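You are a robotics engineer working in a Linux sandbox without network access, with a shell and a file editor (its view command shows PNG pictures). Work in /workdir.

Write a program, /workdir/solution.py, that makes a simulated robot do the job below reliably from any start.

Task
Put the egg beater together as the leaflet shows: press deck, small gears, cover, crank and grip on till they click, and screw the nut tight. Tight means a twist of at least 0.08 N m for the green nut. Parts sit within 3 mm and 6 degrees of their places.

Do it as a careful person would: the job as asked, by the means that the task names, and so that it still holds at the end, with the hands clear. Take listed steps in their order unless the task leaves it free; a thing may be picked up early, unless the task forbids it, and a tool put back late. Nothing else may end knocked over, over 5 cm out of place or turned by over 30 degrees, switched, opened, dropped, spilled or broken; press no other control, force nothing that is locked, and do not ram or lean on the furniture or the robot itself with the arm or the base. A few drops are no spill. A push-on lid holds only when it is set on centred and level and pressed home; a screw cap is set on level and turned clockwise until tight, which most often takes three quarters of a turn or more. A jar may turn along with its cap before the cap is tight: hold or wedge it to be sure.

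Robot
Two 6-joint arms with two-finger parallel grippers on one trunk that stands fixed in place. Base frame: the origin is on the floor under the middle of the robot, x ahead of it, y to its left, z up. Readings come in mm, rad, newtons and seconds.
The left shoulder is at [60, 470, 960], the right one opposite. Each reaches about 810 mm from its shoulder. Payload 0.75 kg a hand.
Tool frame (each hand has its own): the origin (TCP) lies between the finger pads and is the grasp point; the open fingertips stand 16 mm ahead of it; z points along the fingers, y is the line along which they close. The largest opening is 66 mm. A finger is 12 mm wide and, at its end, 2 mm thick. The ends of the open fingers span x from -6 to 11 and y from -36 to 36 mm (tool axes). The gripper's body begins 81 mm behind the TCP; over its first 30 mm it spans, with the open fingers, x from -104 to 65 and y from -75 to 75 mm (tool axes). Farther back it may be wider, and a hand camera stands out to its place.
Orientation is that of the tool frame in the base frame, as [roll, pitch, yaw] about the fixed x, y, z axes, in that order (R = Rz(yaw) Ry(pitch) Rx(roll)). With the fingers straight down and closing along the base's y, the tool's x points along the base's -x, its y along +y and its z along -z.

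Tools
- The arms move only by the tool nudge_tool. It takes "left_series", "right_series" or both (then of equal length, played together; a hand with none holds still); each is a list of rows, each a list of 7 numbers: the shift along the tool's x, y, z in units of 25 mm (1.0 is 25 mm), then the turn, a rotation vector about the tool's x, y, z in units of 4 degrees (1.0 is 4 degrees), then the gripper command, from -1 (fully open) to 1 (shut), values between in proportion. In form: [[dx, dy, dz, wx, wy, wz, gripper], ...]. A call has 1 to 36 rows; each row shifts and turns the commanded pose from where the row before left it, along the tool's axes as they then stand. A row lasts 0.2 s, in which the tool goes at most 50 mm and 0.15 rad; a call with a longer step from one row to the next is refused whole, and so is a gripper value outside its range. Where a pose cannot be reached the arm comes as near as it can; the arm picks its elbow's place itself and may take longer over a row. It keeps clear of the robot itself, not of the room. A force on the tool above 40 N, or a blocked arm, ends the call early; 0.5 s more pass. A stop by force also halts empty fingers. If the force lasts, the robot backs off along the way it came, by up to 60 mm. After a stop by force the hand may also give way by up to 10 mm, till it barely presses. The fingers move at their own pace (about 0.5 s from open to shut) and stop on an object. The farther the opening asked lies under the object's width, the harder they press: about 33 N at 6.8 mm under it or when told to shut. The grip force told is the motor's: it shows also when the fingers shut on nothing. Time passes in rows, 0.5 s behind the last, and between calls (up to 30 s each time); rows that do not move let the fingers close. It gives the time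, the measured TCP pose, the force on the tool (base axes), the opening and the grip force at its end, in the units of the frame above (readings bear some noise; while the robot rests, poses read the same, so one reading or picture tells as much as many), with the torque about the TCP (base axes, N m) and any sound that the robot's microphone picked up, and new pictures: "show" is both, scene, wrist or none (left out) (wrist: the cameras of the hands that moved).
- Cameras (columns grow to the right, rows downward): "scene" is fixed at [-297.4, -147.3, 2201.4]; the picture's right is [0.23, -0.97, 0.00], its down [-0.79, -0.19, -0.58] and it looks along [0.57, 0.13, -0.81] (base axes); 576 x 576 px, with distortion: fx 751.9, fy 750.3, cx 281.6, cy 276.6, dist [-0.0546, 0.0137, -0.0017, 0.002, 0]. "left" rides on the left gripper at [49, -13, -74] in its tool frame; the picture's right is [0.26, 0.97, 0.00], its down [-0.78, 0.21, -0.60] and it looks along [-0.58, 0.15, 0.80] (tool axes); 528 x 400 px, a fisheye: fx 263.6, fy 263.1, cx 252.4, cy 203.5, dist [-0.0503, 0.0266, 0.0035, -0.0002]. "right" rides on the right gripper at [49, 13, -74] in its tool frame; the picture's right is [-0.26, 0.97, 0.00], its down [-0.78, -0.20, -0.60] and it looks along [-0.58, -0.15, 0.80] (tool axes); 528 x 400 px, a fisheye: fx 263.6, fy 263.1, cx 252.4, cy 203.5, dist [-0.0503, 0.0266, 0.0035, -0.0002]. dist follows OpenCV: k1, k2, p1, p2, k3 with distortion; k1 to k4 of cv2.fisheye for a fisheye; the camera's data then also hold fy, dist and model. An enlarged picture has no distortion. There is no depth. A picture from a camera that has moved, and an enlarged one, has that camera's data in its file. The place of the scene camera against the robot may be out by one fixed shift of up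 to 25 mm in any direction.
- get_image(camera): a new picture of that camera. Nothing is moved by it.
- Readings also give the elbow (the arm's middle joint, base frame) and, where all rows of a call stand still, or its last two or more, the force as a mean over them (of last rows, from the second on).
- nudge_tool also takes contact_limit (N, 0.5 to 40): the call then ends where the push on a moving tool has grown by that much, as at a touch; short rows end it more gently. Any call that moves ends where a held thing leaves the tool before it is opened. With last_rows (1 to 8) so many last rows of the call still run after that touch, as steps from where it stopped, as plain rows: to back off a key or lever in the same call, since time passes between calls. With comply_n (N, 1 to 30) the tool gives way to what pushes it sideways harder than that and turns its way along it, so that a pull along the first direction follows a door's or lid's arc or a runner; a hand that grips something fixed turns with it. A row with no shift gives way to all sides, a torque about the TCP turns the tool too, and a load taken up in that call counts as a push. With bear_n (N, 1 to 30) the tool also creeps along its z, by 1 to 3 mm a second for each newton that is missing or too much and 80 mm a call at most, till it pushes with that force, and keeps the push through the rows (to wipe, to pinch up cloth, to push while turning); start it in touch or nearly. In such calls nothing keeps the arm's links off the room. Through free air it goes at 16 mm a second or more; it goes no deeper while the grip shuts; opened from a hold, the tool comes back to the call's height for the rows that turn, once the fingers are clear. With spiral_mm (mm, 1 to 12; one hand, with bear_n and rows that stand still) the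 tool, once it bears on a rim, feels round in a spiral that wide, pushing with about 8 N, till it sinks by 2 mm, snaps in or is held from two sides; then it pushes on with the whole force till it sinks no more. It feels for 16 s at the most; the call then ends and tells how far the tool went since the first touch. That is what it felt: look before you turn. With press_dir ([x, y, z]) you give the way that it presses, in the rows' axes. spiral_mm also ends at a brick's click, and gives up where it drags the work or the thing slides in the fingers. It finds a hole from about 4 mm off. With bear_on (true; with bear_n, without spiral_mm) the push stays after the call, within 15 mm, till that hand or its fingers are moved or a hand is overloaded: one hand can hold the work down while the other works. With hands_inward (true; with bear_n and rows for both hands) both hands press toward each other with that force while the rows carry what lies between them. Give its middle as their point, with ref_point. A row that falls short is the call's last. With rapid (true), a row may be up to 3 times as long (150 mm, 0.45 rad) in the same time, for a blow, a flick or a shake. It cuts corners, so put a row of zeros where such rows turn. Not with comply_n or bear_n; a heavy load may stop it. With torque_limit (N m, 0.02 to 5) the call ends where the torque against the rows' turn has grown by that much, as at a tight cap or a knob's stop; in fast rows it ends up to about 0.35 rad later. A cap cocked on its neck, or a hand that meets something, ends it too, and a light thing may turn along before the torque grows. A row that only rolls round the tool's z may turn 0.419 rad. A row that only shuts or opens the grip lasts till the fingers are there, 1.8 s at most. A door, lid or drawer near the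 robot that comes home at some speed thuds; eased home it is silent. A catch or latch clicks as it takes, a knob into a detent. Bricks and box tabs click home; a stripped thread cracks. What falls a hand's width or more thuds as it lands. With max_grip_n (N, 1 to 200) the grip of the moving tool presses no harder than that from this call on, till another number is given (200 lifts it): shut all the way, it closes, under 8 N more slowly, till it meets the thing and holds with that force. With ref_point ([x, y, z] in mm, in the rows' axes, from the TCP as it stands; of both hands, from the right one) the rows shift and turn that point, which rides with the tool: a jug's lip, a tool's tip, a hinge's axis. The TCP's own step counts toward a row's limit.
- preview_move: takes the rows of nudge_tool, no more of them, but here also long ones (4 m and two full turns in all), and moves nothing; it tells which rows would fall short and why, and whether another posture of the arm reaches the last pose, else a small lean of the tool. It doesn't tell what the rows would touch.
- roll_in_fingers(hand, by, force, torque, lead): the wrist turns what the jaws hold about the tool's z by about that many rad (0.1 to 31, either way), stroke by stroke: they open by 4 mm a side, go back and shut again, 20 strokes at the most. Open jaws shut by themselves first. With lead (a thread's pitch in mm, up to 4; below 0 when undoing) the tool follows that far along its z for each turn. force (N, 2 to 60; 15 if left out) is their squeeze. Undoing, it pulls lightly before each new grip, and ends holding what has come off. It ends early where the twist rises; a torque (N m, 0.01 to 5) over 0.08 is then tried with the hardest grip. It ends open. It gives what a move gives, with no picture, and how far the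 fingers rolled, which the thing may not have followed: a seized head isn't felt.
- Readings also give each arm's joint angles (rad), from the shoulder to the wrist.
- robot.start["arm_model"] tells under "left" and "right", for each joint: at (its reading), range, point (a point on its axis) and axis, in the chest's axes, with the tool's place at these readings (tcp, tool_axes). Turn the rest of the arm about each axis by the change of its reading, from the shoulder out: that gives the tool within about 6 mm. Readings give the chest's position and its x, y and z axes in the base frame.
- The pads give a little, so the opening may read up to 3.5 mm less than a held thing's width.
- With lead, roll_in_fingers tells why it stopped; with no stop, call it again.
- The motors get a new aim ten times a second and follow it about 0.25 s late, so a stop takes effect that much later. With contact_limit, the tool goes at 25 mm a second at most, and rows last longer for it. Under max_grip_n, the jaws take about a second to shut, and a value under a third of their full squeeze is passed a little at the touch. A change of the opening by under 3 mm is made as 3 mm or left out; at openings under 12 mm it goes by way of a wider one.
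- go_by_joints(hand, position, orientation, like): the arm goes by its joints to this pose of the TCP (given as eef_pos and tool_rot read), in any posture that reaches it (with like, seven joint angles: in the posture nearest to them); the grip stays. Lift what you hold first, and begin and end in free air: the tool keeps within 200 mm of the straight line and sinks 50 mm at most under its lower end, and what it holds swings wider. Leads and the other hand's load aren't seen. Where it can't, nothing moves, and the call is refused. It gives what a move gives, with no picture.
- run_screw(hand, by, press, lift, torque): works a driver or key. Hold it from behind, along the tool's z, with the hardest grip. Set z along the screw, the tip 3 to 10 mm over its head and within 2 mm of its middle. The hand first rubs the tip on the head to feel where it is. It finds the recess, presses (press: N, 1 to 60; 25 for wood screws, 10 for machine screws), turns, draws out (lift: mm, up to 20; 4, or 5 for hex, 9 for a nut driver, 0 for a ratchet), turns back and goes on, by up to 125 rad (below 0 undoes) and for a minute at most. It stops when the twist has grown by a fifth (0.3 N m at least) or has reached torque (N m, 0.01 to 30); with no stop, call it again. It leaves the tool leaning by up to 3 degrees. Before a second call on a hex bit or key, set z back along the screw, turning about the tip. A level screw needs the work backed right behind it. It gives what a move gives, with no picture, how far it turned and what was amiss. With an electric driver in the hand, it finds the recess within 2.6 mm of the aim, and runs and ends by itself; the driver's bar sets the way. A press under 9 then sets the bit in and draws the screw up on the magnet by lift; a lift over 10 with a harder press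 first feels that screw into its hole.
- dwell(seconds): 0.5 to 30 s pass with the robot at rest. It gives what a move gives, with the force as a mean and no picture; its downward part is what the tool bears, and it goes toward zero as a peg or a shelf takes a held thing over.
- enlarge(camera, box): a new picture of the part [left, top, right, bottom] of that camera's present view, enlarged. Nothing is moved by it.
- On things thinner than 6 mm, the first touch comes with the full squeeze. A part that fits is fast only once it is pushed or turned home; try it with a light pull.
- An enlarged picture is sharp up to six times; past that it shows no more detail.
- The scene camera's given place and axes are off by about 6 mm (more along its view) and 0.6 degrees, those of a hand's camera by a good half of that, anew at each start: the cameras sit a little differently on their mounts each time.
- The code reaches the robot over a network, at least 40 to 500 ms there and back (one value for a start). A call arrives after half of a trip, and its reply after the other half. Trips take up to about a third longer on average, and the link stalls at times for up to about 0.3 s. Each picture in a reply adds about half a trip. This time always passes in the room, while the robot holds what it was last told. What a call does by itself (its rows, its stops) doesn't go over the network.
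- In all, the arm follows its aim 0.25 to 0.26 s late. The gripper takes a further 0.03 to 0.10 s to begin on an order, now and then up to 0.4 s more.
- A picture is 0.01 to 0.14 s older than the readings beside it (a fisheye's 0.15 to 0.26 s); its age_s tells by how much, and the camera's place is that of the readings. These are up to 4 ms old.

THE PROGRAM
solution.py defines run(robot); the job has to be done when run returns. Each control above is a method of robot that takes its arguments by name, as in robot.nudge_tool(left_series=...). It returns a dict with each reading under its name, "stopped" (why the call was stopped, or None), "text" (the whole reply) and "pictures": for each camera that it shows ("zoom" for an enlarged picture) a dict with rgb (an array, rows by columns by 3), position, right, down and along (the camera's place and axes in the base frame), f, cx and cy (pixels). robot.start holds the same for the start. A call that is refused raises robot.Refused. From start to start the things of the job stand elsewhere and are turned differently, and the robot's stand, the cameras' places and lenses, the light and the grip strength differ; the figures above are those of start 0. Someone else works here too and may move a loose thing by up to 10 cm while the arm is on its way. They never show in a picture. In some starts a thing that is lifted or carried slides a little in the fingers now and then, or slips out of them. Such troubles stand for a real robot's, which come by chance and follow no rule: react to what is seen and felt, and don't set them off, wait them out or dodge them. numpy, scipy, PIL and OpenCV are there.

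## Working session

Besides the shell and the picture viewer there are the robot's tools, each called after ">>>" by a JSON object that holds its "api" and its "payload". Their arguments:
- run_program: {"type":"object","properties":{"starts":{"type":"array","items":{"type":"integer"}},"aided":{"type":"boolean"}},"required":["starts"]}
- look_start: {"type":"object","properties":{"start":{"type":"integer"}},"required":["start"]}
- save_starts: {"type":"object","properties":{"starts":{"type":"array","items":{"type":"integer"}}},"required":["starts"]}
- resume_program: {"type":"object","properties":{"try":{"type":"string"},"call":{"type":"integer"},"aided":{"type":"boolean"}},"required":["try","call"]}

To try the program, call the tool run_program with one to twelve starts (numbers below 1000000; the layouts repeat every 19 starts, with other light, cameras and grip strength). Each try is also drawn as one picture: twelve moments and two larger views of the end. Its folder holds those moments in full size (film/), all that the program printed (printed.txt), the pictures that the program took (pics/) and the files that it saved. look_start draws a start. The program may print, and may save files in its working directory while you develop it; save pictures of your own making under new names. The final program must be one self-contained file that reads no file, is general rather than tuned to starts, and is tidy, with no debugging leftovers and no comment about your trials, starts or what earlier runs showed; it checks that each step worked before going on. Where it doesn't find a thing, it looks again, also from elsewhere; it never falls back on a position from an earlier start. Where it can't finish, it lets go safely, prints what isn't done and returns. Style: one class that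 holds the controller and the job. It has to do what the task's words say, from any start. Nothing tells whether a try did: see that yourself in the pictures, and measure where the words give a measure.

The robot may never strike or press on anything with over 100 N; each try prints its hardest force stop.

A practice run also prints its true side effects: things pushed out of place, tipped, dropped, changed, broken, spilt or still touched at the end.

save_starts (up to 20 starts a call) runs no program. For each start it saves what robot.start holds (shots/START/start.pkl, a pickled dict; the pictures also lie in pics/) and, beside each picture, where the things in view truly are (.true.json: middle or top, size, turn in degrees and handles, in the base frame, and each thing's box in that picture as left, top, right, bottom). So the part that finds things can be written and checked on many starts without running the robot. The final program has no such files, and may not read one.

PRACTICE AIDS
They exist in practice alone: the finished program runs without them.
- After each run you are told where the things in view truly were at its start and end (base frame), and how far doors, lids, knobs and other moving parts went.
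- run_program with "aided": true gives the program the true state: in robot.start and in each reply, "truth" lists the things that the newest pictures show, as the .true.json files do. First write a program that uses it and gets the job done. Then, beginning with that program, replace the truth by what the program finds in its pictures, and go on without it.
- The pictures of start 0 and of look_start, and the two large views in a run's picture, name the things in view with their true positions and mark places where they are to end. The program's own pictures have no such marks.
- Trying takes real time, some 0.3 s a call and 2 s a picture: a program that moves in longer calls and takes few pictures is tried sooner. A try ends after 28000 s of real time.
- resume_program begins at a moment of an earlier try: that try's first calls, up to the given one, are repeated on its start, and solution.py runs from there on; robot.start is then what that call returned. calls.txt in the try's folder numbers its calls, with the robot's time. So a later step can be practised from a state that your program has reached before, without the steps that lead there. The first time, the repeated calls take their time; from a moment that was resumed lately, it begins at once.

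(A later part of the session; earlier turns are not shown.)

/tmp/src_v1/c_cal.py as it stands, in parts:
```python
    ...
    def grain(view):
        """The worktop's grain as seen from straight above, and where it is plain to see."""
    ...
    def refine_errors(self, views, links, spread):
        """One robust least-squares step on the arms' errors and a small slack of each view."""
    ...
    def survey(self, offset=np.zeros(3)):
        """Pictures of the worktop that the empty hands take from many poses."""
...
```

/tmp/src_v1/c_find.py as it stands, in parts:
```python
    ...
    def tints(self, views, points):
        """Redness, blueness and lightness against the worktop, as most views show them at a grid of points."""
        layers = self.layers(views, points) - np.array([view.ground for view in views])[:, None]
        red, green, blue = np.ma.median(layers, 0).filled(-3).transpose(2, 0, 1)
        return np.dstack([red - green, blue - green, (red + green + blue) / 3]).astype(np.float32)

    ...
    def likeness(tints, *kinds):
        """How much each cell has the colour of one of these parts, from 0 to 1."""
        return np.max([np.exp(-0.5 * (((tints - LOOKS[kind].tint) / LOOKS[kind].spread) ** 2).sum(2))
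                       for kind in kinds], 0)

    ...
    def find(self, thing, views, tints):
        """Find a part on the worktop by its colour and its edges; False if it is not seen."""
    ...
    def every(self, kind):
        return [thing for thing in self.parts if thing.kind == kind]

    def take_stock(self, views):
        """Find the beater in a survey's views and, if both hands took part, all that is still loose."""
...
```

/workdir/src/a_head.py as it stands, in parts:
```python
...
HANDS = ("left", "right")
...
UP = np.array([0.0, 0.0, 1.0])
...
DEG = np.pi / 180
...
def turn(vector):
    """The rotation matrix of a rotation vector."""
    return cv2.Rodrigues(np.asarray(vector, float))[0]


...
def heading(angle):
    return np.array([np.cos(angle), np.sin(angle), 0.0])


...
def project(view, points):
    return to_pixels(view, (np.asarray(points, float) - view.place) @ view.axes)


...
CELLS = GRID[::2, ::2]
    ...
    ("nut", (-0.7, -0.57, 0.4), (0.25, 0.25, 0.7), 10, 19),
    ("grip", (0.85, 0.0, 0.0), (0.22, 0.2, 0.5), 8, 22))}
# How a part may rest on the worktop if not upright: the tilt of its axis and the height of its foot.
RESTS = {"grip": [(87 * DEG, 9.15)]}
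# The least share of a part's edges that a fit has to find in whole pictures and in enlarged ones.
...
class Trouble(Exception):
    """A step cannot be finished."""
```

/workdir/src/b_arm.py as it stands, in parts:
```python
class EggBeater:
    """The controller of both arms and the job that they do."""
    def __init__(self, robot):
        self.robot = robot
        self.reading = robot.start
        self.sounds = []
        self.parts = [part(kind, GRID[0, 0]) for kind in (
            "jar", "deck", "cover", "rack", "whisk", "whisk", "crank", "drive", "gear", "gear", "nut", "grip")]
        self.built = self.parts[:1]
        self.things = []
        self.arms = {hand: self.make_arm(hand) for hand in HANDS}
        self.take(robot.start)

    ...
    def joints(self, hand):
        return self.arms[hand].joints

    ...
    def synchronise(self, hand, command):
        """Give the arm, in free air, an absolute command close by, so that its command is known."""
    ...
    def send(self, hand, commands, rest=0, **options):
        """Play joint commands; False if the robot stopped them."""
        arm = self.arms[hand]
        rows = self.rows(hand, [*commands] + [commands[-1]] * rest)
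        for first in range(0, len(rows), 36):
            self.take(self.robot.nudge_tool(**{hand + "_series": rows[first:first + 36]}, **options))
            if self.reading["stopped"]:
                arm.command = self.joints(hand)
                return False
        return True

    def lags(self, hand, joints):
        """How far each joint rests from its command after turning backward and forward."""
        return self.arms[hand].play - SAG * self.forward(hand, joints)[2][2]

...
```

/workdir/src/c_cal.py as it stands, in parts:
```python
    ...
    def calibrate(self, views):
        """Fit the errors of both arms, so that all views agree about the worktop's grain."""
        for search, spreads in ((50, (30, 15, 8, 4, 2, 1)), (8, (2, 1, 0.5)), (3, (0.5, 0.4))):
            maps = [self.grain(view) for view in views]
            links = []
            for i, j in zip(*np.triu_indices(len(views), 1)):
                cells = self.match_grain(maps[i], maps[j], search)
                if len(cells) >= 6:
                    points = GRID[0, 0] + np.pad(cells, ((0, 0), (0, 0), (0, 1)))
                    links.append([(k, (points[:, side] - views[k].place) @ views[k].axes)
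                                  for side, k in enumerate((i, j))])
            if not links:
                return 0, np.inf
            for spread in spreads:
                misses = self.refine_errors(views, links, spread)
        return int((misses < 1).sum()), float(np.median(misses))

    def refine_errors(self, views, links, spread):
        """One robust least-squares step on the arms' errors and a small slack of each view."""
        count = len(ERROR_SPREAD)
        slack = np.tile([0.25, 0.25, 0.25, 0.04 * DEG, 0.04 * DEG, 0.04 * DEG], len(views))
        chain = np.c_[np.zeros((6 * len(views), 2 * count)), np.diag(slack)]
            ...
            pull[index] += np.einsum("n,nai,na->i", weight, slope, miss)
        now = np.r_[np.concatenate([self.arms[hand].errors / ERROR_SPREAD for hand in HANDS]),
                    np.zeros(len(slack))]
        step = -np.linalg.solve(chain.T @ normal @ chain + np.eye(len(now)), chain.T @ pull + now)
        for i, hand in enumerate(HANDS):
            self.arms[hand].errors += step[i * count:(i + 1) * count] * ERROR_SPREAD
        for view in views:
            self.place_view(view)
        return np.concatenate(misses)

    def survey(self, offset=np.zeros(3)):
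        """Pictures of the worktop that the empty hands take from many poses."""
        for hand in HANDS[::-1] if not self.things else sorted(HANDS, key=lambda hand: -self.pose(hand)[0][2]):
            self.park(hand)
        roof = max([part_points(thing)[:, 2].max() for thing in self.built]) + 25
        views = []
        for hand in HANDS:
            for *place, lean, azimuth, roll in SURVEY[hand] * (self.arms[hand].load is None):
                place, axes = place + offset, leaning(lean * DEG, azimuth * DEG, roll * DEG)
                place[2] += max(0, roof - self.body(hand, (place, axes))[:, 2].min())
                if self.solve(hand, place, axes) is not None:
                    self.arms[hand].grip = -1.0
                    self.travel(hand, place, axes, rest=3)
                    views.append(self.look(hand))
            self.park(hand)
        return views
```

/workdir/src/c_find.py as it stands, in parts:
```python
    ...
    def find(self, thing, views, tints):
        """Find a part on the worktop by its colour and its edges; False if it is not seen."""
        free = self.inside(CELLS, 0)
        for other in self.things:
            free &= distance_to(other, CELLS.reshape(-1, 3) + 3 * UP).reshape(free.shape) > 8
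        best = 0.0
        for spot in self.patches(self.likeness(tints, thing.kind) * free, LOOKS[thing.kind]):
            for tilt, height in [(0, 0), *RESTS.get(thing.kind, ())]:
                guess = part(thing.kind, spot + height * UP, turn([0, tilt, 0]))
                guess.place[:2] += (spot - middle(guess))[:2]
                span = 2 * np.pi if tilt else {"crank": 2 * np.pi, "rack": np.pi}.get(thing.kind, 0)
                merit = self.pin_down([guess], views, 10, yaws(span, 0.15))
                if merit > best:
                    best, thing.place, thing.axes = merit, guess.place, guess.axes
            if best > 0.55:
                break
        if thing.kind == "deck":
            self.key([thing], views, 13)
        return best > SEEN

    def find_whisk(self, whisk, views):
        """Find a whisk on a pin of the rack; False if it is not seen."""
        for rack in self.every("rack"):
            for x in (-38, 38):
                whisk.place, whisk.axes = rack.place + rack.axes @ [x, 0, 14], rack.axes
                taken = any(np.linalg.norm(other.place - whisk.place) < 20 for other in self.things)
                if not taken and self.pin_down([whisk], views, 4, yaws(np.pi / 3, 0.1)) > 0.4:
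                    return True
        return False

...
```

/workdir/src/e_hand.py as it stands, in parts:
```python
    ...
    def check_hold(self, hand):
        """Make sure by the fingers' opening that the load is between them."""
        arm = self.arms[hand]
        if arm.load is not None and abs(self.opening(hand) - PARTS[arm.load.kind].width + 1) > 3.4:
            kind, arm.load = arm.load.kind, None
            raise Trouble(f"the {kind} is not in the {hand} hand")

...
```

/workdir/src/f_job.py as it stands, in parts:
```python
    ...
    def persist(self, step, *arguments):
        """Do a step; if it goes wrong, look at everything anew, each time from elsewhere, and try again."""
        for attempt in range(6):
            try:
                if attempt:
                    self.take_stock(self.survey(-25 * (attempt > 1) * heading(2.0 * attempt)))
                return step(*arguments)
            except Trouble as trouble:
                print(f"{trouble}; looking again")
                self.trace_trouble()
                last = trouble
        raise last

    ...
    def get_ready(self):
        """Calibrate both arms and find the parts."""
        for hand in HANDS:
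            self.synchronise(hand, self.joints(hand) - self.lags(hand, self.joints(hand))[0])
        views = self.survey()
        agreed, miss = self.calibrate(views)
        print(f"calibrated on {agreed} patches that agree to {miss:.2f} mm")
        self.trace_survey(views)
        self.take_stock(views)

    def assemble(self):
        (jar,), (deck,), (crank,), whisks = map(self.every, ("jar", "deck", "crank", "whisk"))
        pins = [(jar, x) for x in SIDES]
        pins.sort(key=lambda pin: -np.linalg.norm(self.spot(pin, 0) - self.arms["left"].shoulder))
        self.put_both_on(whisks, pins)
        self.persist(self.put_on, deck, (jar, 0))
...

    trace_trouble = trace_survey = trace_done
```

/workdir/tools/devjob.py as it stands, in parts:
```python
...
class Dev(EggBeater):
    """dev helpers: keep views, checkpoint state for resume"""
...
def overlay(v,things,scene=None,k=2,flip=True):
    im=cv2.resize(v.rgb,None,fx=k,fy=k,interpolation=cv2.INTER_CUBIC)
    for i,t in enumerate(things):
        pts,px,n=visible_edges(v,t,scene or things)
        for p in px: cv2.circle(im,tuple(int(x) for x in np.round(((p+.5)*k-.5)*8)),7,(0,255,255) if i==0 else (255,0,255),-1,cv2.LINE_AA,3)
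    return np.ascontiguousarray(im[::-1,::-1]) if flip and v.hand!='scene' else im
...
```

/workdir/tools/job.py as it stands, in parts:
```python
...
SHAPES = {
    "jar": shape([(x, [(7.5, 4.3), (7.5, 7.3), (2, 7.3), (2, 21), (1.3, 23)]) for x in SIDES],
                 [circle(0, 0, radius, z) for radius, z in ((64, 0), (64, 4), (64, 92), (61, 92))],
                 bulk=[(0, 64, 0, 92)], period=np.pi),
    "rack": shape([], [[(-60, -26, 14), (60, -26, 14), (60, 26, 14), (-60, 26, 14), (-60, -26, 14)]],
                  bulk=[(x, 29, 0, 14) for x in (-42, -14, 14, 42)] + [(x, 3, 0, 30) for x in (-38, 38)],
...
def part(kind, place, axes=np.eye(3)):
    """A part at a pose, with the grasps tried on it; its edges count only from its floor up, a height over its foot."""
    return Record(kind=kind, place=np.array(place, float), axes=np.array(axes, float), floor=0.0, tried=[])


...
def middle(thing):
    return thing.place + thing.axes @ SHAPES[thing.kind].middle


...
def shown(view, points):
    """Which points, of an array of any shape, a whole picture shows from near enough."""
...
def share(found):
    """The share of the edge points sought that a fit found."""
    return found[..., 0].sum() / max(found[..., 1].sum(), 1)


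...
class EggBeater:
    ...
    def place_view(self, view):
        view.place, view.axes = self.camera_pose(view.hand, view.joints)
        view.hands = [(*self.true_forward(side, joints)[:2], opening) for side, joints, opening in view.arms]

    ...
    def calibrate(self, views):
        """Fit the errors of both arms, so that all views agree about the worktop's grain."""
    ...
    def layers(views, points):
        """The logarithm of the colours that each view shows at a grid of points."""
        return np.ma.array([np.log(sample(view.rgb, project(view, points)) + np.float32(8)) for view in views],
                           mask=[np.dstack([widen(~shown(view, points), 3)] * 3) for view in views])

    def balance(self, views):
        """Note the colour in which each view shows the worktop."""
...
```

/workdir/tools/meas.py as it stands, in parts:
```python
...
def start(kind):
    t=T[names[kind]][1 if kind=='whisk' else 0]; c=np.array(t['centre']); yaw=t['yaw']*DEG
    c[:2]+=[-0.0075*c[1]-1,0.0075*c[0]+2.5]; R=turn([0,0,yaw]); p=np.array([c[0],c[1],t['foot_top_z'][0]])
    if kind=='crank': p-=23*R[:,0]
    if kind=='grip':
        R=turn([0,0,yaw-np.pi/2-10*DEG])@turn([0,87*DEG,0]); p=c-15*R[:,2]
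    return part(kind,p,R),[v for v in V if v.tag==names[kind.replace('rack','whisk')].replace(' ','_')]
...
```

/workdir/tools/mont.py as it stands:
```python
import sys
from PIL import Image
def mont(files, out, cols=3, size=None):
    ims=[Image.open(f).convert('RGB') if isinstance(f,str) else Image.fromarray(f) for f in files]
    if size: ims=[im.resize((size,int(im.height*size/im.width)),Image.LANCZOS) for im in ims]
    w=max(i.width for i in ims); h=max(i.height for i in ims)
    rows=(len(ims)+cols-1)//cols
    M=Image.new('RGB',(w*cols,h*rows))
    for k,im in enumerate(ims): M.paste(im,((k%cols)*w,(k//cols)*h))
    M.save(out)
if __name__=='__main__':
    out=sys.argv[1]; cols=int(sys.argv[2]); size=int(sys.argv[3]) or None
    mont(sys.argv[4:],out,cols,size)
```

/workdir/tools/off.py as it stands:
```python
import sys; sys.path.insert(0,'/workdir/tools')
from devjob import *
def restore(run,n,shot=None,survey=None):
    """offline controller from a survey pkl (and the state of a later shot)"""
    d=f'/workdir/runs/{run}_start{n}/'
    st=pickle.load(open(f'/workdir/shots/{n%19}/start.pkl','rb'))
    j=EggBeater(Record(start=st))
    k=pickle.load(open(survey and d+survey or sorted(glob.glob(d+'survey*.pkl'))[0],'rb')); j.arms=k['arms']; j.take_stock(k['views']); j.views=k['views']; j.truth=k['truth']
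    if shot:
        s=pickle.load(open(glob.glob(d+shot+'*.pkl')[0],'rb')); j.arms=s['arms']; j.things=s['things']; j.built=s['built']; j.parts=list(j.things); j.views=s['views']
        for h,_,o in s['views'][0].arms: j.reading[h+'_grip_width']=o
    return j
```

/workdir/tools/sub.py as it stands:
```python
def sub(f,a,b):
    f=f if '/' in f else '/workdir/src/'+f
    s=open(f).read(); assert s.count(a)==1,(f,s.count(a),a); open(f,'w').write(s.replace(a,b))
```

View /workdir/v/m2.jpg

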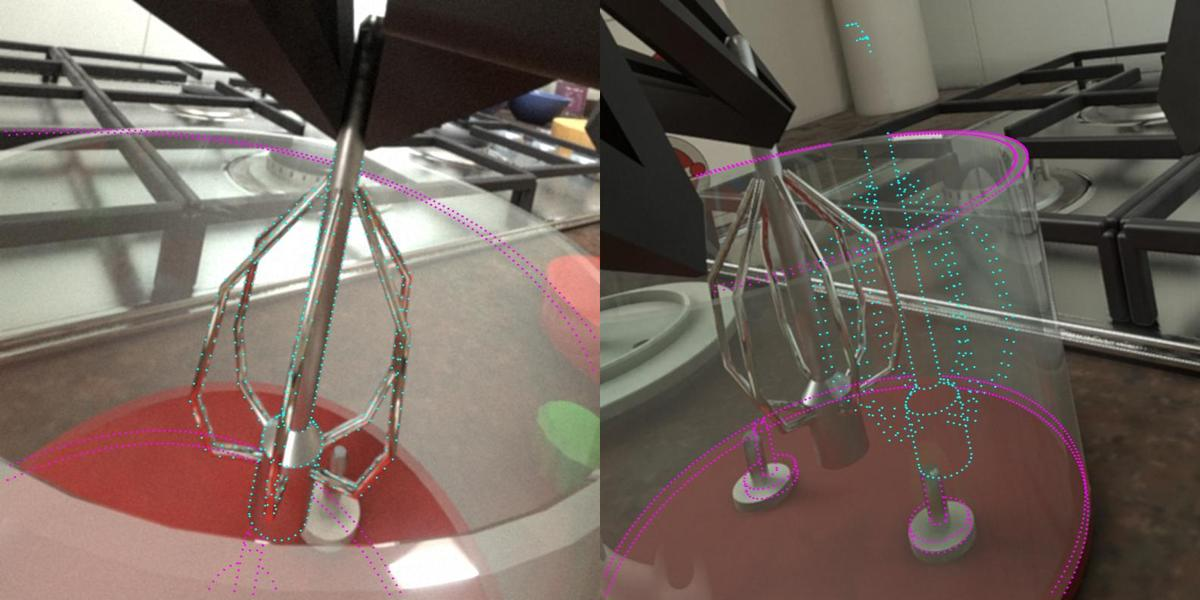

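```bash
cd /workdir; cat > /tmp/c1.py <<'E'
import sys; sys.path.insert(0,'/workdir/tools')
from off import *
def load(f):
    n=int(f.split('_start')[1].split('/')[0]); j=EggBeater(Record(start=pickle.load(open(f'/workdir/shots/{n%19}/start.pkl','rb'))))
    k=pickle.load(open(f,'rb')); j.arms=k['arms']; V=[v for v in k['views'] if getattr(v,'tag','survey')=='survey']; old={h:a.errors.copy() for h,a in j.arms.items()}
    for a in j.arms.values(): a.errors[:]=0
    for v in V:
        if not hasattr(v,'arms'): v.arms=[]
        j.place_view(v)
    return j,V,old
if __name__=='__main__':
  for f in sys.argv[1:]:
    j,V,old=load(f); r=j.refine_errors
    def ref(views,links,spread):
        m=r(views,links,spread); at=0; out=[]
        for (i,a),(k,b) in links:
            if V[i].hand!=V[k].hand: out.append(f'{i}-{k}:{len(a)}/{np.median(m[at:at+len(a)]):.0f}')
            at+=len(a)
        if spread in (30,1,.4): print(spread,len(m),(m<1).sum(),*out)
        return m
    j.refine_errors=ref; print(f,j.calibrate(V))
    for h,a in j.arms.items(): print(h,a.errors/ERROR_SPREAD)
E
python3 /tmp/c1.py runs/022_start13/survey51.pkl runs/022_start8/survey51.pkl; python3 - <<'E'
import sys; sys.path.insert(0,'/workdir/tools'); sys.path.insert(0,'/tmp')
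from c1 import *
from mont import mont
j,V,old=load('/workdir/runs/022_start13/survey51.pkl')
mont([np.ascontiguousarray(V[i].rgb[::-1,::-1]) for i in (4,5,7,10,12,14)],'/workdir/v/m.jpg',3,430)
E
```

```text
30 3685 0 1-10:7/42 1-11:7/44 1-12:11/37 1-14:11/41 2-10:7/51 2-11:17/45 2-12:26/44 2-14:30/38 3-10:11/47 3-11:10/29 3-12:15/32 3-14:18/37 4-8:10/43 4-10:72/46 4-11:27/44 4-12:23/39 4-13:9/33 4-14:66/45 5-8:6/45 5-10:22/50 5-11:24/47 5-12:10/36 5-13:11/28 5-14:20/49 6-8:6/47 6-10:10/37 6-11:15/48 6-12:15/39 6-14:19/35 7-8:12/34 7-10:32/50 7-11:21/37 7-12:20/41 7-14:29/42
1 3685 1751 1-10:7/62 1-11:7/55 1-12:11/46 1-14:11/61 2-10:7/61 2-11:17/73 2-12:26/46 2-14:30/36 3-10:11/45 3-11:10/40 3-12:15/36 3-14:18/43 4-8:10/50 4-10:72/41 4-11:27/40 4-12:23/44 4-13:9/25 4-14:66/41 5-8:6/92 5-10:22/34 5-11:24/28 5-12:10/53 5-13:11/12 5-14:20/24 6-8:6/111 6-10:10/34 6-11:15/54 6-12:15/36 6-14:19/35 7-8:12/77 7-10:32/49 7-11:21/39 7-12:20/44 7-14:29/47
1 3190 2726
0.4 2967 2594
runs/022_start13/survey51.pkl (2594, 0.3893702867000605)
left [-0.17  0.18 -0.2   0.99 -0.67  0.46 -0.23  0.55 -0.97 -0.   -0.    0.22  0.38 -0.52 -0.73 -0.19 -0.7  -0.01 -1.    0.26]
right [ 0.02 -0.05  0.09  0.95 -0.29 -0.29 -0.49 -0.2   0.12 -0.    0.   -0.13 -0.21  0.2  -0.26 -0.53  0.05 -0.05 -0.06  0.33]
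30 4996 23 0-10:9/26 0-14:15/21 1-10:13/23 1-12:13/9 1-14:25/16 2-8:22/22 2-10:48/24 2-11:6/48 2-12:16/46 2-14:62/19 3-8:31/19 3-10:61/17 3-12:28/11 3-14:71/11 4-8:73/22 4-10:101/18 4-11:31/22 4-12:47/13 4-13:19/54 4-14:87/10 5-8:12/19 5-9:7/8 5-10:58/16 5-11:62/12 5-12:15/12 5-13:52/5 5-14:61/8 6-8:21/25 6-10:26/18 6-11:10/17 6-12:25/6 6-14:53/11 7-8:19/25 7-10:59/18 7-11:32/24 7-12:38/15 7-13:19/9 7-14:86/16
1 4996 3825 0-10:9/0 0-14:15/1 1-10:13/0 1-12:13/1 1-14:25/1 2-8:22/1 2-10:48/0 2-11:6/33 2-12:16/38 2-14:62/1 3-8:31/1 3-10:61/0 3-12:28/0 3-14:71/0 4-8:73/0 4-10:101/1 4-11:31/13 4-12:47/0 4-13:19/50 4-14:87/1 5-8:12/15 5-9:7/0 5-10:58/0 5-11:62/1 5-12:15/1 5-13:52/0 5-14:61/0 6-8:21/0 6-10:26/1 6-11:10/4 6-12:25/0 6-14:53/0 7-8:19/21 7-10:59/1 7-11:32/7 7-12:38/1 7-13:19/1 7-14:86/0
1 4510 4180 0-10:6/0 0-14:6/0 1-10:15/0 1-12:11/0 1-14:19/1 2-8:21/1 2-10:50/0 2-14:40/0 3-8:25/0 3-10:60/0 3-12:33/0 3-14:74/0 4-8:62/0 4-10:97/0 4-11:15/0 4-12:45/0 4-13:9/0 4-14:69/0 5-9:9/0 5-10:57/0 5-11:52/0 5-12:13/0 5-13:47/0 5-14:59/0 6-8:10/0 6-10:20/1 6-11:8/1 6-12:25/0 6-14:45/0 7-10:60/0 7-11:21/0 7-12:33/0 7-13:18/1 7-14:74/0
0.4 4255 3999 0-10:7/1 0-14:9/0 1-10:14/0 1-12:14/1 1-14:21/1 2-8:24/1 2-10:46/1 2-14:42/0 3-8:27/0 3-10:60/0 3-12:29/0 3-14:69/0 4-8:61/0 4-10:92/0 4-11:18/0 4-12:40/0 4-13:9/1 4-14:66/0 5-9:9/1 5-10:56/0 5-11:53/1 5-12:11/1 5-13:46/0 5-14:57/1 6-8:13/0 6-10:18/1 6-11:7/1 6-12:23/0 6-14:42/0 7-10:52/1 7-11:17/0 7-12:23/0 7-13:15/1 7-14:62/0
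runs/022_start8/survey51.pkl (3999, 0.4084169633616002)
left [-0.09  0.16 -0.07  0.18  0.04 -0.65  0.13  0.41 -0.87  0.04 -0.12  0.11 -0.96 -0.44 -0.01 -0.87 -0.45  0.12 -0.41 -1.  ]
right [ 0.16  0.04  0.01 -0.5  -0.15  0.08 -0.29  0.01  0.22 -0.04  0.12 -0.28 -0.44  1.03 -0.19 -0.21 -1.04 -0.09 -0.54 -0.49]
```

View /workdir/v/m.jpg

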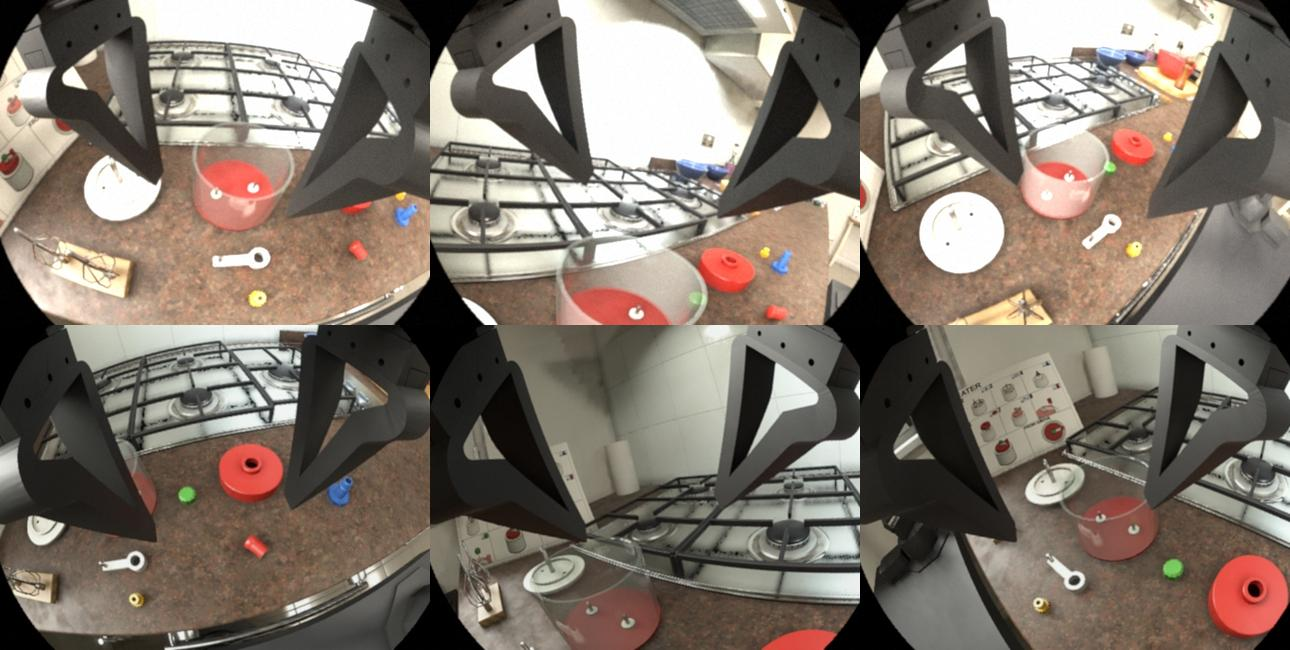

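```bash
cd /workdir; grep -A1 STROKE runs/022_start8/log.txt | grep tw | cut -c1-150; grep -n -A32 'STROKE .655' runs/022_start8/log.txt | cut -c1-170; grep -A1 STROKE runs/022_start15/log.txt | grep tw | cut -c1-150 | head -5;  grep -n -A32 'STROKE .684' runs/022_start15/log.txt | cut -c1-170; grep -n 'gauge' runs/022_start8/log.txt | head -4
```

```text
    tw523 hand -114 w 24.4 Tz 0.19 F -7 3 10 p 397.0 3.1 1049.9 tilt 43.0 -0.2
    tw534 hand -114 w 24.4 Tz 0.16 F -6 0 9 p 393.5 1.1 1049.4 tilt 43.4 0.5
    tw546 hand -114 w 24.4 Tz 0.18 F -6 1 9 p 390.8 -0.6 1048.7 tilt 43.2 0.3
    tw557 hand -114 w 24.4 Tz 0.15 F -5 1 10 p 389.7 -0.4 1048.9 tilt 43.2 -0.1
    tw567 hand -114 w 24.4 Tz 0.11 F -4 0 10 p 388.8 -0.6 1048.3 tilt 43.4 0.2
    tw579 hand -114 w 24.4 Tz 0.16 F -3 -2 10 p 387.5 -0.8 1048.4 tilt 43.3 0.1
    tw588 hand -115 w 24.4 Tz 0.15 F -8 3 8 p 382.2 -2.7 1047.6 tilt 43.1 0.2
    tw601 hand -114 w 24.4 Tz 0.11 F -8 5 9 p 381.2 -3.8 1047.1 tilt 43.2 0.1
    tw610 hand -114 w 24.4 Tz 0.13 F -6 4 9 p 381.3 -2.6 1046.9 tilt 43.0 0.2
    tw621 hand -114 w 24.4 Tz 0.14 F -6 2 8 p 379.0 -3.2 1047.2 tilt 43.2 0.2
    tw629 hand -115 w 24.4 Tz 0.15 F -5 0 10 p 377.0 -3.9 1046.2 tilt 43.6 -0.2
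    tw643 hand -115 w 24.4 Tz 0.15 F -6 -2 8 p 373.1 -5.8 1046.2 tilt 43.0 0.4
    tw651 hand -115 w 24.4 Tz 0.20 F -6 -0 8 p 371.6 -6.1 1045.3 tilt 43.6 0.1
308:STROKE [655] t 1125 height 1.56 at 371.9 -4.8 TRUE went 120 total 1538 z 1047 jar 371 -5 yaw -112 tilt 0 crank -128
309-[656] s070_crank_crank 369.6 -5.4 1032.3 tilt -0.3 -0.7 yaw -127.7 found 646/849
310-[657] s071_gauge_nut 371.0 -4.9 1046.4 tilt -0.4 -0.7 yaw 17.6 found 312/503 418/548
311-    tw662 hand -5 w 24.4 Tz 0.13 F 6 -11 10 p 369.4 -5.2 1046.6 tilt 43.0 -0.9
312-[663] s072_crank_crank 368.1 -4.1 1032.3 tilt -0.5 -0.4 yaw -128.4 found 684/919
313-    tw664 hand -17 w 24.4 Tz 0.13 F 5 -11 10 p 365.0 -6.0 1046.8 tilt 42.2 -1.6
314-[665] s073_crank_crank 363.9 -4.3 1032.2 tilt -0.6 -0.4 yaw -132.4 found 689/970
315-    tw666 hand -28 w 24.4 Tz 0.11 F 4 -10 9 p 360.5 -7.0 1046.4 tilt 41.5 -2.0
316-[667] s074_crank_crank 359.2 -4.8 1031.7 tilt -0.5 -0.6 yaw -137.1 found 661/1007
317-The egg beater is together and its nut is tight.
318-   TRUE drive [359.0, -6.0, 1021.0] [998.0, 1045.0] -41.0
319-   TRUE gear [344.0, -32.0, 1007.0] [998.0, 1016.0] 145.0
320-   TRUE gear [375.0, 19.0, 1007.0] [998.0, 1016.0] -60.0
321-   TRUE grip [320.0, -41.0, 1056.0] [1041.0, 1071.0] -152.0
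322-   TRUE nut [359.0, -6.0, 1055.0] [1047.0, 1063.0] -102.0
323-   TRUE cover [359.0, -6.0, 1015.0] [998.0, 1031.0] -164.0
324-   TRUE crank [342.0, -22.0, 1046.0] [1032.0, 1060.0] -138.0
325-   TRUE deck [359.0, -6.0, 1020.0] [984.0, 1056.0] -122.0
326-   TRUE whisk [344.0, -32.0, 963.0] [909.0, 1017.0] -147.0
327-   TRUE whisk [375.0, 19.0, 963.0] [909.0, 1017.0] -130.0
328-   TRUE jar [359.0, -6.0, 946.0] [900.0, 992.0] -122.0
329-   TRUE rack [301.0, 221.0, 914.0] [900.0, 928.0] -90.0
    tw540 hand -91 w 24.8 Tz 0.19 F -3 -2 10 p 524.2 47.4 1050.5 tilt 48.6 1.1
    tw550 hand -92 w 24.8 Tz 0.22 F -5 -2 12 p 523.5 47.1 1050.5 tilt 49.1 0.7
    tw557 hand -92 w 24.4 Tz 0.21 F -4 -2 10 p 522.8 47.6 1049.7 tilt 48.9 0.9
    tw568 hand -92 w 24.4 Tz 0.20 F -6 0 10 p 522.6 46.3 1049.8 tilt 48.6 0.8
    tw578 hand -92 w 24.4 Tz 0.21 F -6 -1 9 p 522.5 46.7 1049.7 tilt 48.6 1.1
331:STROKE [684] t 1190 height 1.48 at 513.8 51.0 TRUE went 90 total 1426 z 1047 jar 511 59 yaw 95 tilt 0 crank -116
332-[685] s074_crank_crank 515.0 51.0 1032.2 tilt -0.2 -0.3 yaw -117.3 found 793/1043
333-[686] s075_gauge_nut 512.5 51.3 1046.1 tilt 0.1 -0.2 yaw 11.5 found 320/501 383/598
334-    tw691 hand -13 w 24.4 Tz 0.11 F 9 -10 10 p 511.0 52.5 1047.4 tilt 49.6 -1.2
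335-[692] s076_crank_crank 513.3 52.5 1032.9 tilt -1.0 0.1 yaw -117.3 found 874/1108
336-    tw693 hand -23 w 24.4 Tz 0.11 F 8 -10 9 p 509.0 53.0 1047.6 tilt 49.3 -1.4
337-[694] s077_crank_crank 511.3 52.6 1033.3 tilt -1.3 0.4 yaw -119.1 found 848/1082
338-    tw695 hand -34 w 24.4 Tz 0.04 F 8 -10 8 p 505.6 51.8 1047.8 tilt 49.0 -1.6
339-[696] s078_crank_crank 507.4 51.4 1033.4 tilt -1.1 0.8 yaw -123.8 found 821/1054
340-The egg beater is together and its nut is tight.
341-   TRUE drive [504.0, 56.0, 1021.0] [998.0, 1045.0] 35.0
342-   TRUE gear [503.0, 25.0, 1007.0] [998.0, 1016.0] -125.0
343-   TRUE gear [505.0, 85.0, 1007.0] [998.0, 1016.0] -23.0
344-   TRUE grip [474.0, 12.0, 1056.0] [1040.0, 1071.0] -109.0
345-   TRUE nut [504.0, 56.0, 1055.0] [1047.0, 1063.0] -46.0
346-   TRUE cover [504.0, 56.0, 1015.0] [998.0, 1031.0] -172.0
347-   TRUE crank [490.0, 36.0, 1046.0] [1031.0, 1060.0] -125.0
348-   TRUE deck [504.0, 56.0, 1020.0] [984.0, 1056.0] -92.0
349-   TRUE whisk [503.0, 25.0, 963.0] [909.0, 1017.0] -123.0
350-   TRUE whisk [505.0, 85.0, 963.0] [909.0, 1017.0] -118.0
351-   TRUE jar [504.0, 56.0, 946.0] [900.0, 992.0] 87.0
352-   TRUE rack [352.0, 272.0, 914.0] [900.0, 928.0] -105.0
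267:[515] s055_gauge_nut 399.1 4.0 1051.5 tilt -0.1 -0.6 yaw 22.1 found 320/506 262/534
268:[517] s056_gauge_nut 398.6 2.9 1051.2 tilt -0.2 -0.6 yaw 21.0 found 316/501 282/507
271:[527] s057_gauge_nut 394.8 1.2 1050.9 tilt -0.2 -0.5 yaw 20.6 found 342/501 290/476
274:[538] s058_gauge_nut 392.1 -0.1 1050.5 tilt -0.5 -0.6 yaw 19.4 found 315/502 299/477
```

```bash
cd /workdir; ls runs/022_start0/survey*; cat > /tmp/w1.py <<'E'
import sys; sys.path.insert(0,'/workdir/tools')
from off import *
from mont import mont
k=pickle.load(open('/workdir/runs/022_start0/survey234.pkl','rb')); V=k['views']
j=EggBeater(Record(start=pickle.load(open('/workdir/shots/0/start.pkl','rb')))); j.balance(V)
p=np.array([442,130,920.]); ims=[]
for v in V:
    if shown(v,p[None])[0]:
        x,y=project(v,p).astype(int); ims.append(cv2.resize(np.pad(v.rgb,((70,70),(70,70),(0,0)))[y:y+140,x:x+140][::-1,::-1],None,fx=2.2,fy=2.2,interpolation=cv2.INTER_CUBIC))
G=GRID[110:400,600:890]+20*UP
L=j.layers(V,G)-np.array([v.ground for v in V])[:,None]
ims=ims[:7]+[np.uint8(np.clip(90*np.exp(np.ma.median(L,0).filled(0)),0,255))[::-1,::-1]]
mont(ims,'/workdir/v/m.jpg',4)
E
python3 /tmp/w1.py
```

```text
runs/022_start0/survey126.pkl
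runs/022_start0/survey234.pkl
runs/022_start0/survey296.pkl
runs/022_start0/survey358.pkl
runs/022_start0/survey416.pkl
runs/022_start0/survey51.pkl
```

View /workdir/v/m.jpg

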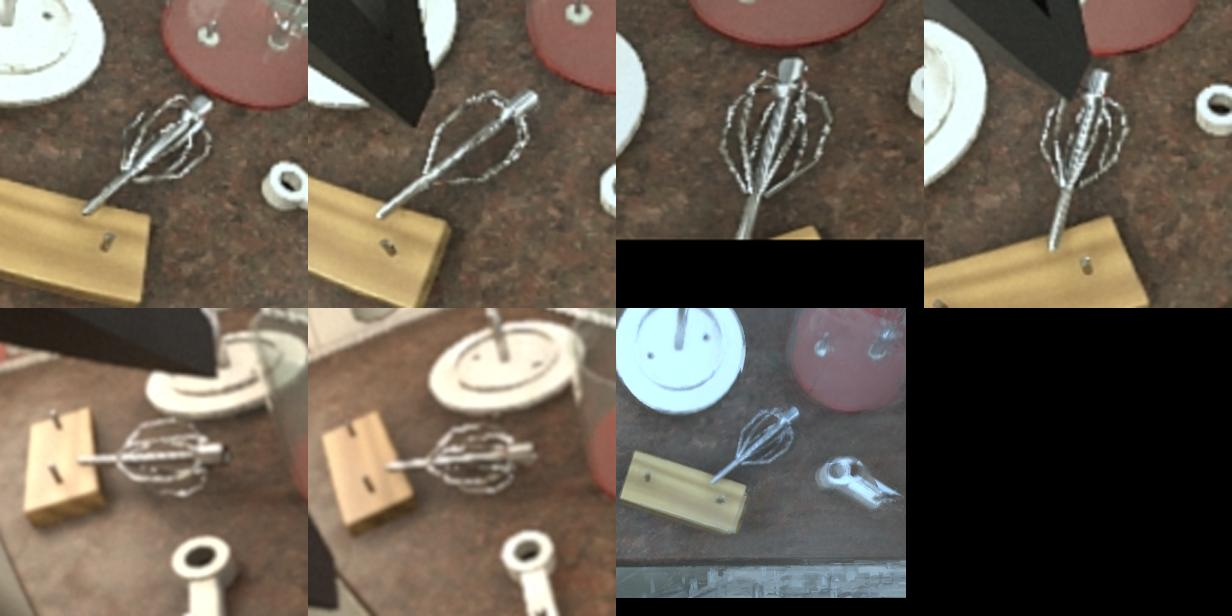

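```bash
cd /workdir; python3 - <<'E'
import sys,re; sys.path.insert(0,'/workdir/tools')
from sub import sub
sub('c_cal.py','''        """Fit the errors of both arms, so that all views agree about the worktop's grain."""
        for search, spreads in ((50, (30, 15, 8, 4, 2, 1)), (8, (2, 1, 0.5)), (3, (0.5, 0.4))):
''','''        """Fit the errors of both arms, so that all views agree about the worktop's grain."""
        wide = 50, (30, 20, 12, 8, 4, 2, 1)
        for search, spreads in (wide, wide, (8, (2, 1, 0.5)), (3, (0.5, 0.4))):
''')
sub('c_cal.py','''            if not links:
                return 0, np.inf
            for spread in spreads:
                misses = self.refine_errors(views, links, spread)
        return int((misses < 1).sum()), float(np.median(misses))
''','''            for spread in spreads:
                misses = self.refine_errors(views, links, spread)
        shared = sum((miss < 1).sum() for ((i, _), (j, _)), miss in zip(links, misses)
                     if views[i].hand != views[j].hand)
        self.trace_shared(shared, misses)
        if shared < 150:
            raise Trouble("the two hands' cameras do not agree")
''')
sub('c_cal.py','''        return np.concatenate(misses)
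''','''        return misses
''')
sub('f_job.py','''        """Calibrate both arms and find the parts."""
        for hand in HANDS:
            self.synchronise(hand, self.joints(hand) - self.lags(hand, self.joints(hand))[0])
        views = self.survey()
        agreed, miss = self.calibrate(views)
        print(f"calibrated on {agreed} patches that agree to {miss:.2f} mm")
        self.trace_survey(views)
        self.take_stock(views)
''','''        """Calibrate both arms and find the parts."""
        for hand in HANDS:
            self.synchronise(hand, self.joints(hand) - self.lags(hand, self.joints(hand))[0])
        for attempt in range(4):
            try:
                views = self.survey(attempt)
                self.calibrate(views)
                self.trace_survey(views)
                return self.take_stock(views)
            except Trouble as trouble:
                print(f"{trouble}; looking again")
                last = trouble
        raise last
''')
sub('f_job.py','''self.survey(-25 * (attempt > 1) * heading(2.0 * attempt))''','''self.survey(attempt - 1)''')
sub('f_job.py','''    trace_trouble = trace_survey = trace_done''','''    trace_trouble = trace_survey = trace_shared = trace_done''')
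sub('c_cal.py','''    def survey(self, offset=np.zeros(3)):
        """Pictures of the worktop that the empty hands take from many poses."""
''','''    def survey(self, repeat):
        """Pictures of the worktop that the empty hands take from many poses, other ones for each repeat."""
        offset = -25 * (repeat > 0) * heading(2.0 * repeat + 2)
''')
open('tools/devjob.py','a').write('''
Dev.trace_shared=lambda s,n,m: print('calibrated: shared',n,'all',len(np.concatenate(m)),'median %.2f'%np.median(np.concatenate(m)))
''')
# fallen whisk
sub('b_arm.py','''"jar", "deck", "cover", "rack", "whisk", "whisk", "crank", "drive", "gear", "gear", "nut", "grip")]''','''"jar", "deck", "cover", "rack", "crank", "drive", "gear", "gear", "nut", "grip", "whisk", "whisk")]''')
sub('a_head.py','''    ("grip", (0.85, 0.0, 0.0), (0.22, 0.2, 0.5), 8, 22))}''','''    ("grip", (0.85, 0.0, 0.0), (0.22, 0.2, 0.5), 8, 22),
    ("whisk", (-0.2, 0.1, 0.6), (0.15, 0.15, 0.35), 14, 62))}''')
sub('a_head.py','''RESTS = {"grip": [(87 * DEG, 9.15)]}''','''RESTS = {"grip": [(87 * DEG, 9.15)], "whisk": [(93 * DEG, 22.0)]}''')
sub('c_find.py','''                guess = part(thing.kind, spot + height * UP, turn([0, tilt, 0]))
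''','''                roll = turn(SHAPES[thing.kind].period / 2 * (tilt > 0) * UP)
                guess = part(thing.kind, spot + height * UP, turn([0, tilt, 0]) @ roll)
''')
sub('c_find.py','''        """Find a whisk on a pin of the rack; False if it is not seen."""''','''        """Find a whisk on a pin of the rack or, if it has fallen, on the worktop; False if it is not seen."""''')
sub('c_find.py','''                    return True
        return False
''','''                    return True
        return self.find(whisk, views, self.tints(views, CELLS + 20 * UP))
''')
sub('e_hand.py','''            kind, arm.load = arm.load.kind, None
''','''            self.things = [thing for thing in self.things if thing is not arm.load]
            kind, arm.load = arm.load.kind, None
''')
E
python3 tools/dev.py; cat > /tmp/w2.py <<'E'
import sys; sys.path.insert(0,'/workdir/tools')
from off import *
from mont import mont
ims=[]
for f in (126,234,296,358,416):
    k=pickle.load(open(f'/workdir/runs/022_start0/survey{f}.pkl','rb')); V=k['views']
    j=EggBeater(Record(start=pickle.load(open('/workdir/shots/0/start.pkl','rb'))))
    j.show=lambda tag,v,t,found: t[0].kind=='whisk' and print('  ',t[0].place,t[0].axes[:,2],round(share(found),2))
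    t0=time.time(); j.take_stock(V); print(f,[t.kind for t in j.things],time.time()-t0)
    w=j.every('whisk')[1]; T=j.tints(V,CELLS+20*UP); L=j.likeness(T,'whisk')
    v=min((v for v in V if shown(v,middle(w)[None])[0]),key=lambda v:np.linalg.norm(v.place-w.place)); x,y=project(v,middle(w)).astype(int)*2
    ims+=[np.pad(overlay(v,[w],k=2,flip=False),((130,130),(130,130),(0,0)))[y:y+260,x:x+260]]
    if f==234: print(T[128:136,372:380].reshape(-1,3)[L[128:136,372:380].ravel()>0.1]); LL=cv2.resize(np.uint8(255*L[70:200,310:440]),None,fx=2,fy=2)
mont(ims+[LL],'/workdir/v/m.jpg',3)
E
export OMP_NUM_THREADS=1; python3 /tmp/w2.py & python3 - <<'E'
import sys; sys.path.insert(0,'/workdir/tools'); sys.path.insert(0,'/tmp')
from c1 import *
for f in ['022_start13','022_start8','022_start0']:
    j,V,old=load(f'/workdir/runs/{f}/survey51.pkl'); j.trace_shared=lambda n,m: print(f,n,len(np.concatenate(m))); t0=time.time(); j.calibrate(V); print(time.time()-t0)
    j.take_stock(V); print([(t.kind,t.place[:2].round()) for t in j.things])
E
wait
```

```text
022_start13 994 4237
21.880444765090942
[('jar', array([455.,  15.])), ('deck', array([464., 197.])), ('cover', array([ 449., -206.])), ('rack', array([322., 225.])), ('crank', array([346.,  -6.])), ('drive', array([ 368., -338.])), ('gear', array([ 420., -366.])), ('gear', array([289.,   2.])), ('nut', array([434., -99.])), ('grip', array([ 316., -183.])), ('whisk', array([318., 187.])), ('whisk', array([327., 262.]))]
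022_start8 1099 4256
22.64398503303528
[('jar', array([400.,   2.])), ('deck', array([418., 214.])), ('cover', array([ 454., -385.])), ('rack', array([301., 220.])), ('crank', array([ 314., -136.])), ('drive', array([284.,  99.])), ('gear', array([ 263., -178.])), ('gear', array([ 291., -362.])), ('nut', array([ 319., -283.])), ('grip', array([ 431., -226.])), ('whisk', array([301., 181.])), ('whisk', array([301., 257.]))]
022_start0 1035 4364
22.038597583770752
[('jar', array([550.,  29.])), ('deck', array([547., 207.])), ('cover', array([ 570., -185.])), ('rack', array([399., 200.])), ('crank', array([420.,  43.])), ('drive', array([ 564., -330.])), ('gear', array([ 471., -123.])), ('gear', array([ 406., -259.])), ('nut', array([ 395., -159.])), ('grip', array([ 490., -286.])), ('whisk', array([389., 164.])), ('whisk', array([411., 236.]))]
   [390.66 166.61 913.55] [0. 0. 1.] 0.23
   [410.12 236.92 913.64] [0. 0. 1.] 0.59
   [390.97 165.43 913.52] [0. 0. 1.] 0.23
   [630.26 -25.55 900.04] [0. 0. 1.] 0.17
   [610.37  21.02 921.93] [ 0.26 -0.96 -0.05] 0.34
   [441.53 120.89 899.98] [0. 0. 1.] 0.33
   [472.92  90.2  922.35] [-0.62  0.78 -0.05] 0.72
126 ['jar', 'deck', 'cover', 'rack', 'crank', 'drive', 'gear', 'gear', 'nut', 'grip', 'whisk', 'whisk'] 24.306095123291016
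   [389.87 168.32 913.57] [0. 0. 1.] 0.21
   [411.38 241.08 913.52] [0. 0. 1.] 0.19
   [441.41 119.41 899.93] [0. 0. 1.] 0.31
   [473.23  90.37 922.34] [-0.63  0.78 -0.05] 0.71
   [389.93 168.22 913.52] [0. 0. 1.] 0.23
   [411.22 241.1  913.51] [0. 0. 1.] 0.18
   [631.08 -25.24 900.04] [0. 0. 1.] 0.24
   [627.72  45.15 921.95] [ 0.06 -1.   -0.05] 0.34
   [625.55  73.65 900.  ] [0. 0. 1.] 0.2
   [628.44  13.82 921.96] [ 0.06  1.   -0.05] 0.34
   [ 612.96 -500.72  900.  ] [0. 0. 1.] 0.25
234 ['jar', 'deck', 'cover', 'rack', 'crank', 'drive', 'gear', 'gear', 'nut', 'grip', 'whisk', 'whisk'] 29.31795072555542
[[-0.14  0.11  0.12]
 [-0.17  0.12  0.33]
 [-0.18  0.16  0.46]
 [-0.19  0.17  0.66]
 [-0.2   0.17  0.78]
 [-0.19  0.17  0.62]
 [-0.14  0.07 -0.07]
 [-0.14  0.1   0.12]
 [-0.17  0.13  0.16]
 [-0.19  0.15  0.46]
 [-0.2   0.16  0.73]
 [-0.2   0.17  0.78]
 [-0.19  0.17  0.61]
 [-0.16  0.13  0.34]
 [-0.15  0.11  0.2 ]
 [-0.18  0.13  0.21]
 [-0.2   0.17  0.51]
 [-0.19  0.17  0.79]
 [-0.2   0.17  0.75]
 [-0.2   0.17  0.56]
 [-0.15  0.12  0.2 ]
 [-0.09  0.07 -0.07]
 [-0.19  0.12  0.13]
 [-0.19  0.16  0.48]
 [-0.19  0.17  0.76]
 [-0.19  0.18  0.83]
 [-0.19  0.16  0.49]
 [-0.14  0.12  0.19]
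 [-0.1   0.1  -0.05]
 [-0.13  0.11  0.14]
 [-0.19  0.16  0.61]
 [-0.2   0.18  0.79]
 [-0.2   0.16  0.71]
 [-0.19  0.16  0.54]
 [-0.16  0.12  0.15]
 [-0.13  0.09 -0.07]
 [-0.15  0.11  0.21]
 [-0.16  0.12  0.34]
 [-0.2   0.18  0.77]
 [-0.2   0.16  0.72]
 [-0.21  0.16  0.45]
 [-0.14  0.11  0.11]
 [-0.1   0.09 -0.07]
 [-0.14  0.11  0.15]
 [-0.12  0.08  0.18]
 [-0.14  0.11  0.45]
 [-0.21  0.18  0.72]
 [-0.2   0.16  0.49]
 [-0.14  0.12  0.  ]
 [-0.15  0.1   0.03]
 [-0.13  0.09  0.04]
 [-0.1   0.09 -0.1 ]
 [-0.11  0.07  0.13]
 [-0.17  0.15  0.55]
 [-0.18  0.15  0.36]
 [-0.17  0.1   0.  ]
 [-0.14  0.12  0.21]
 [-0.12  0.07  0.16]
 [-0.08  0.07 -0.07]
 [-0.09  0.07 -0.04]
 [-0.11  0.07  0.22]
 [-0.11  0.08  0.13]]
   [390.5  166.55 913.55] [0. 0. 1.] 0.21
   [408.79 241.67 913.52] [0. 0. 1.] 0.14
   [441.75 121.46 899.99] [0. 0. 1.] 0.34
   [473.92  89.89 922.32] [-0.63  0.78 -0.05] 0.72
   [387.75 162.11 913.56] [0. 0. 1.] 0.21
   [408.56 241.72 913.53] [0. 0. 1.] 0.15
   [625.65 -11.34 900.  ] [0. 0. 1.] 0.18
   [629.36  47.63 921.97] [ 0.05 -1.   -0.05] 0.35
   [615.13  70.34 900.03] [0. 0. 1.] 0.21
   [629.45  16.59 922.03] [ 0.06  1.   -0.05] 0.34
296 ['jar', 'deck', 'cover', 'rack', 'crank', 'drive', 'gear', 'gear', 'nut', 'grip', 'whisk', 'whisk'] 27.961853504180908
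   [389.17 168.56 913.63] [0. 0. 1.] 0.21
   [408.09 242.13 913.59] [0. 0. 1.] 0.16
   [631.98  59.99 900.02] [0. 0. 1.] 0.2
   [601.55  16.41 921.99] [ 0.34  0.94 -0.05] 0.39
   [446.93 122.57 900.01] [0. 0. 1.] 0.25
   [473.37  90.1  922.27] [-0.62  0.78 -0.05] 0.68
   [389.7  168.65 913.61] [0. 0. 1.] 0.21
   [408.03 242.17 913.58] [0. 0. 1.] 0.18
   [630.67  59.56 900.02] [0. 0. 1.] 0.2
   [600.99  15.38 922.01] [ 0.34  0.94 -0.05] 0.37
   [622.48 -60.24 900.01] [0. 0. 1.] 0.19
   [ 643.47 -114.69  922.  ] [-0.1   0.99 -0.05] 0.37
358 ['jar', 'deck', 'cover', 'rack', 'crank', 'drive', 'gear', 'gear', 'nut', 'grip', 'whisk', 'whisk'] 25.614057302474976
   [388.87 162.13 913.67] [0. 0. 1.] 0.22
   [411.4  241.38 913.69] [0. 0. 1.] 0.16
   [442.21 119.15 899.99] [0. 0. 1.] 0.37
   [473.85  90.54 922.3 ] [-0.63  0.77 -0.05] 0.7
   [388.97 162.2  913.67] [0. 0. 1.] 0.22
   [410.4  241.46 913.67] [0. 0. 1.] 0.15
   [634.84  -2.1  900.04] [0. 0. 1.] 0.19
   [630.37  42.16 921.98] [ 0.03 -1.   -0.05] 0.36
   [626.62  71.23 900.05] [0. 0. 1.] 0.21
   [627.16 136.26 921.99] [ 0.08 -1.   -0.05] 0.35
   [635.98 -78.89 900.03] [0. 0. 1.] 0.16
   [606.37 -32.5  922.04] [ 0.28 -0.96 -0.05] 0.38
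416 ['jar', 'deck', 'cover', 'rack', 'crank', 'drive', 'gear', 'gear', 'nut', 'grip', 'whisk', 'whisk'] 22.060497283935547
```

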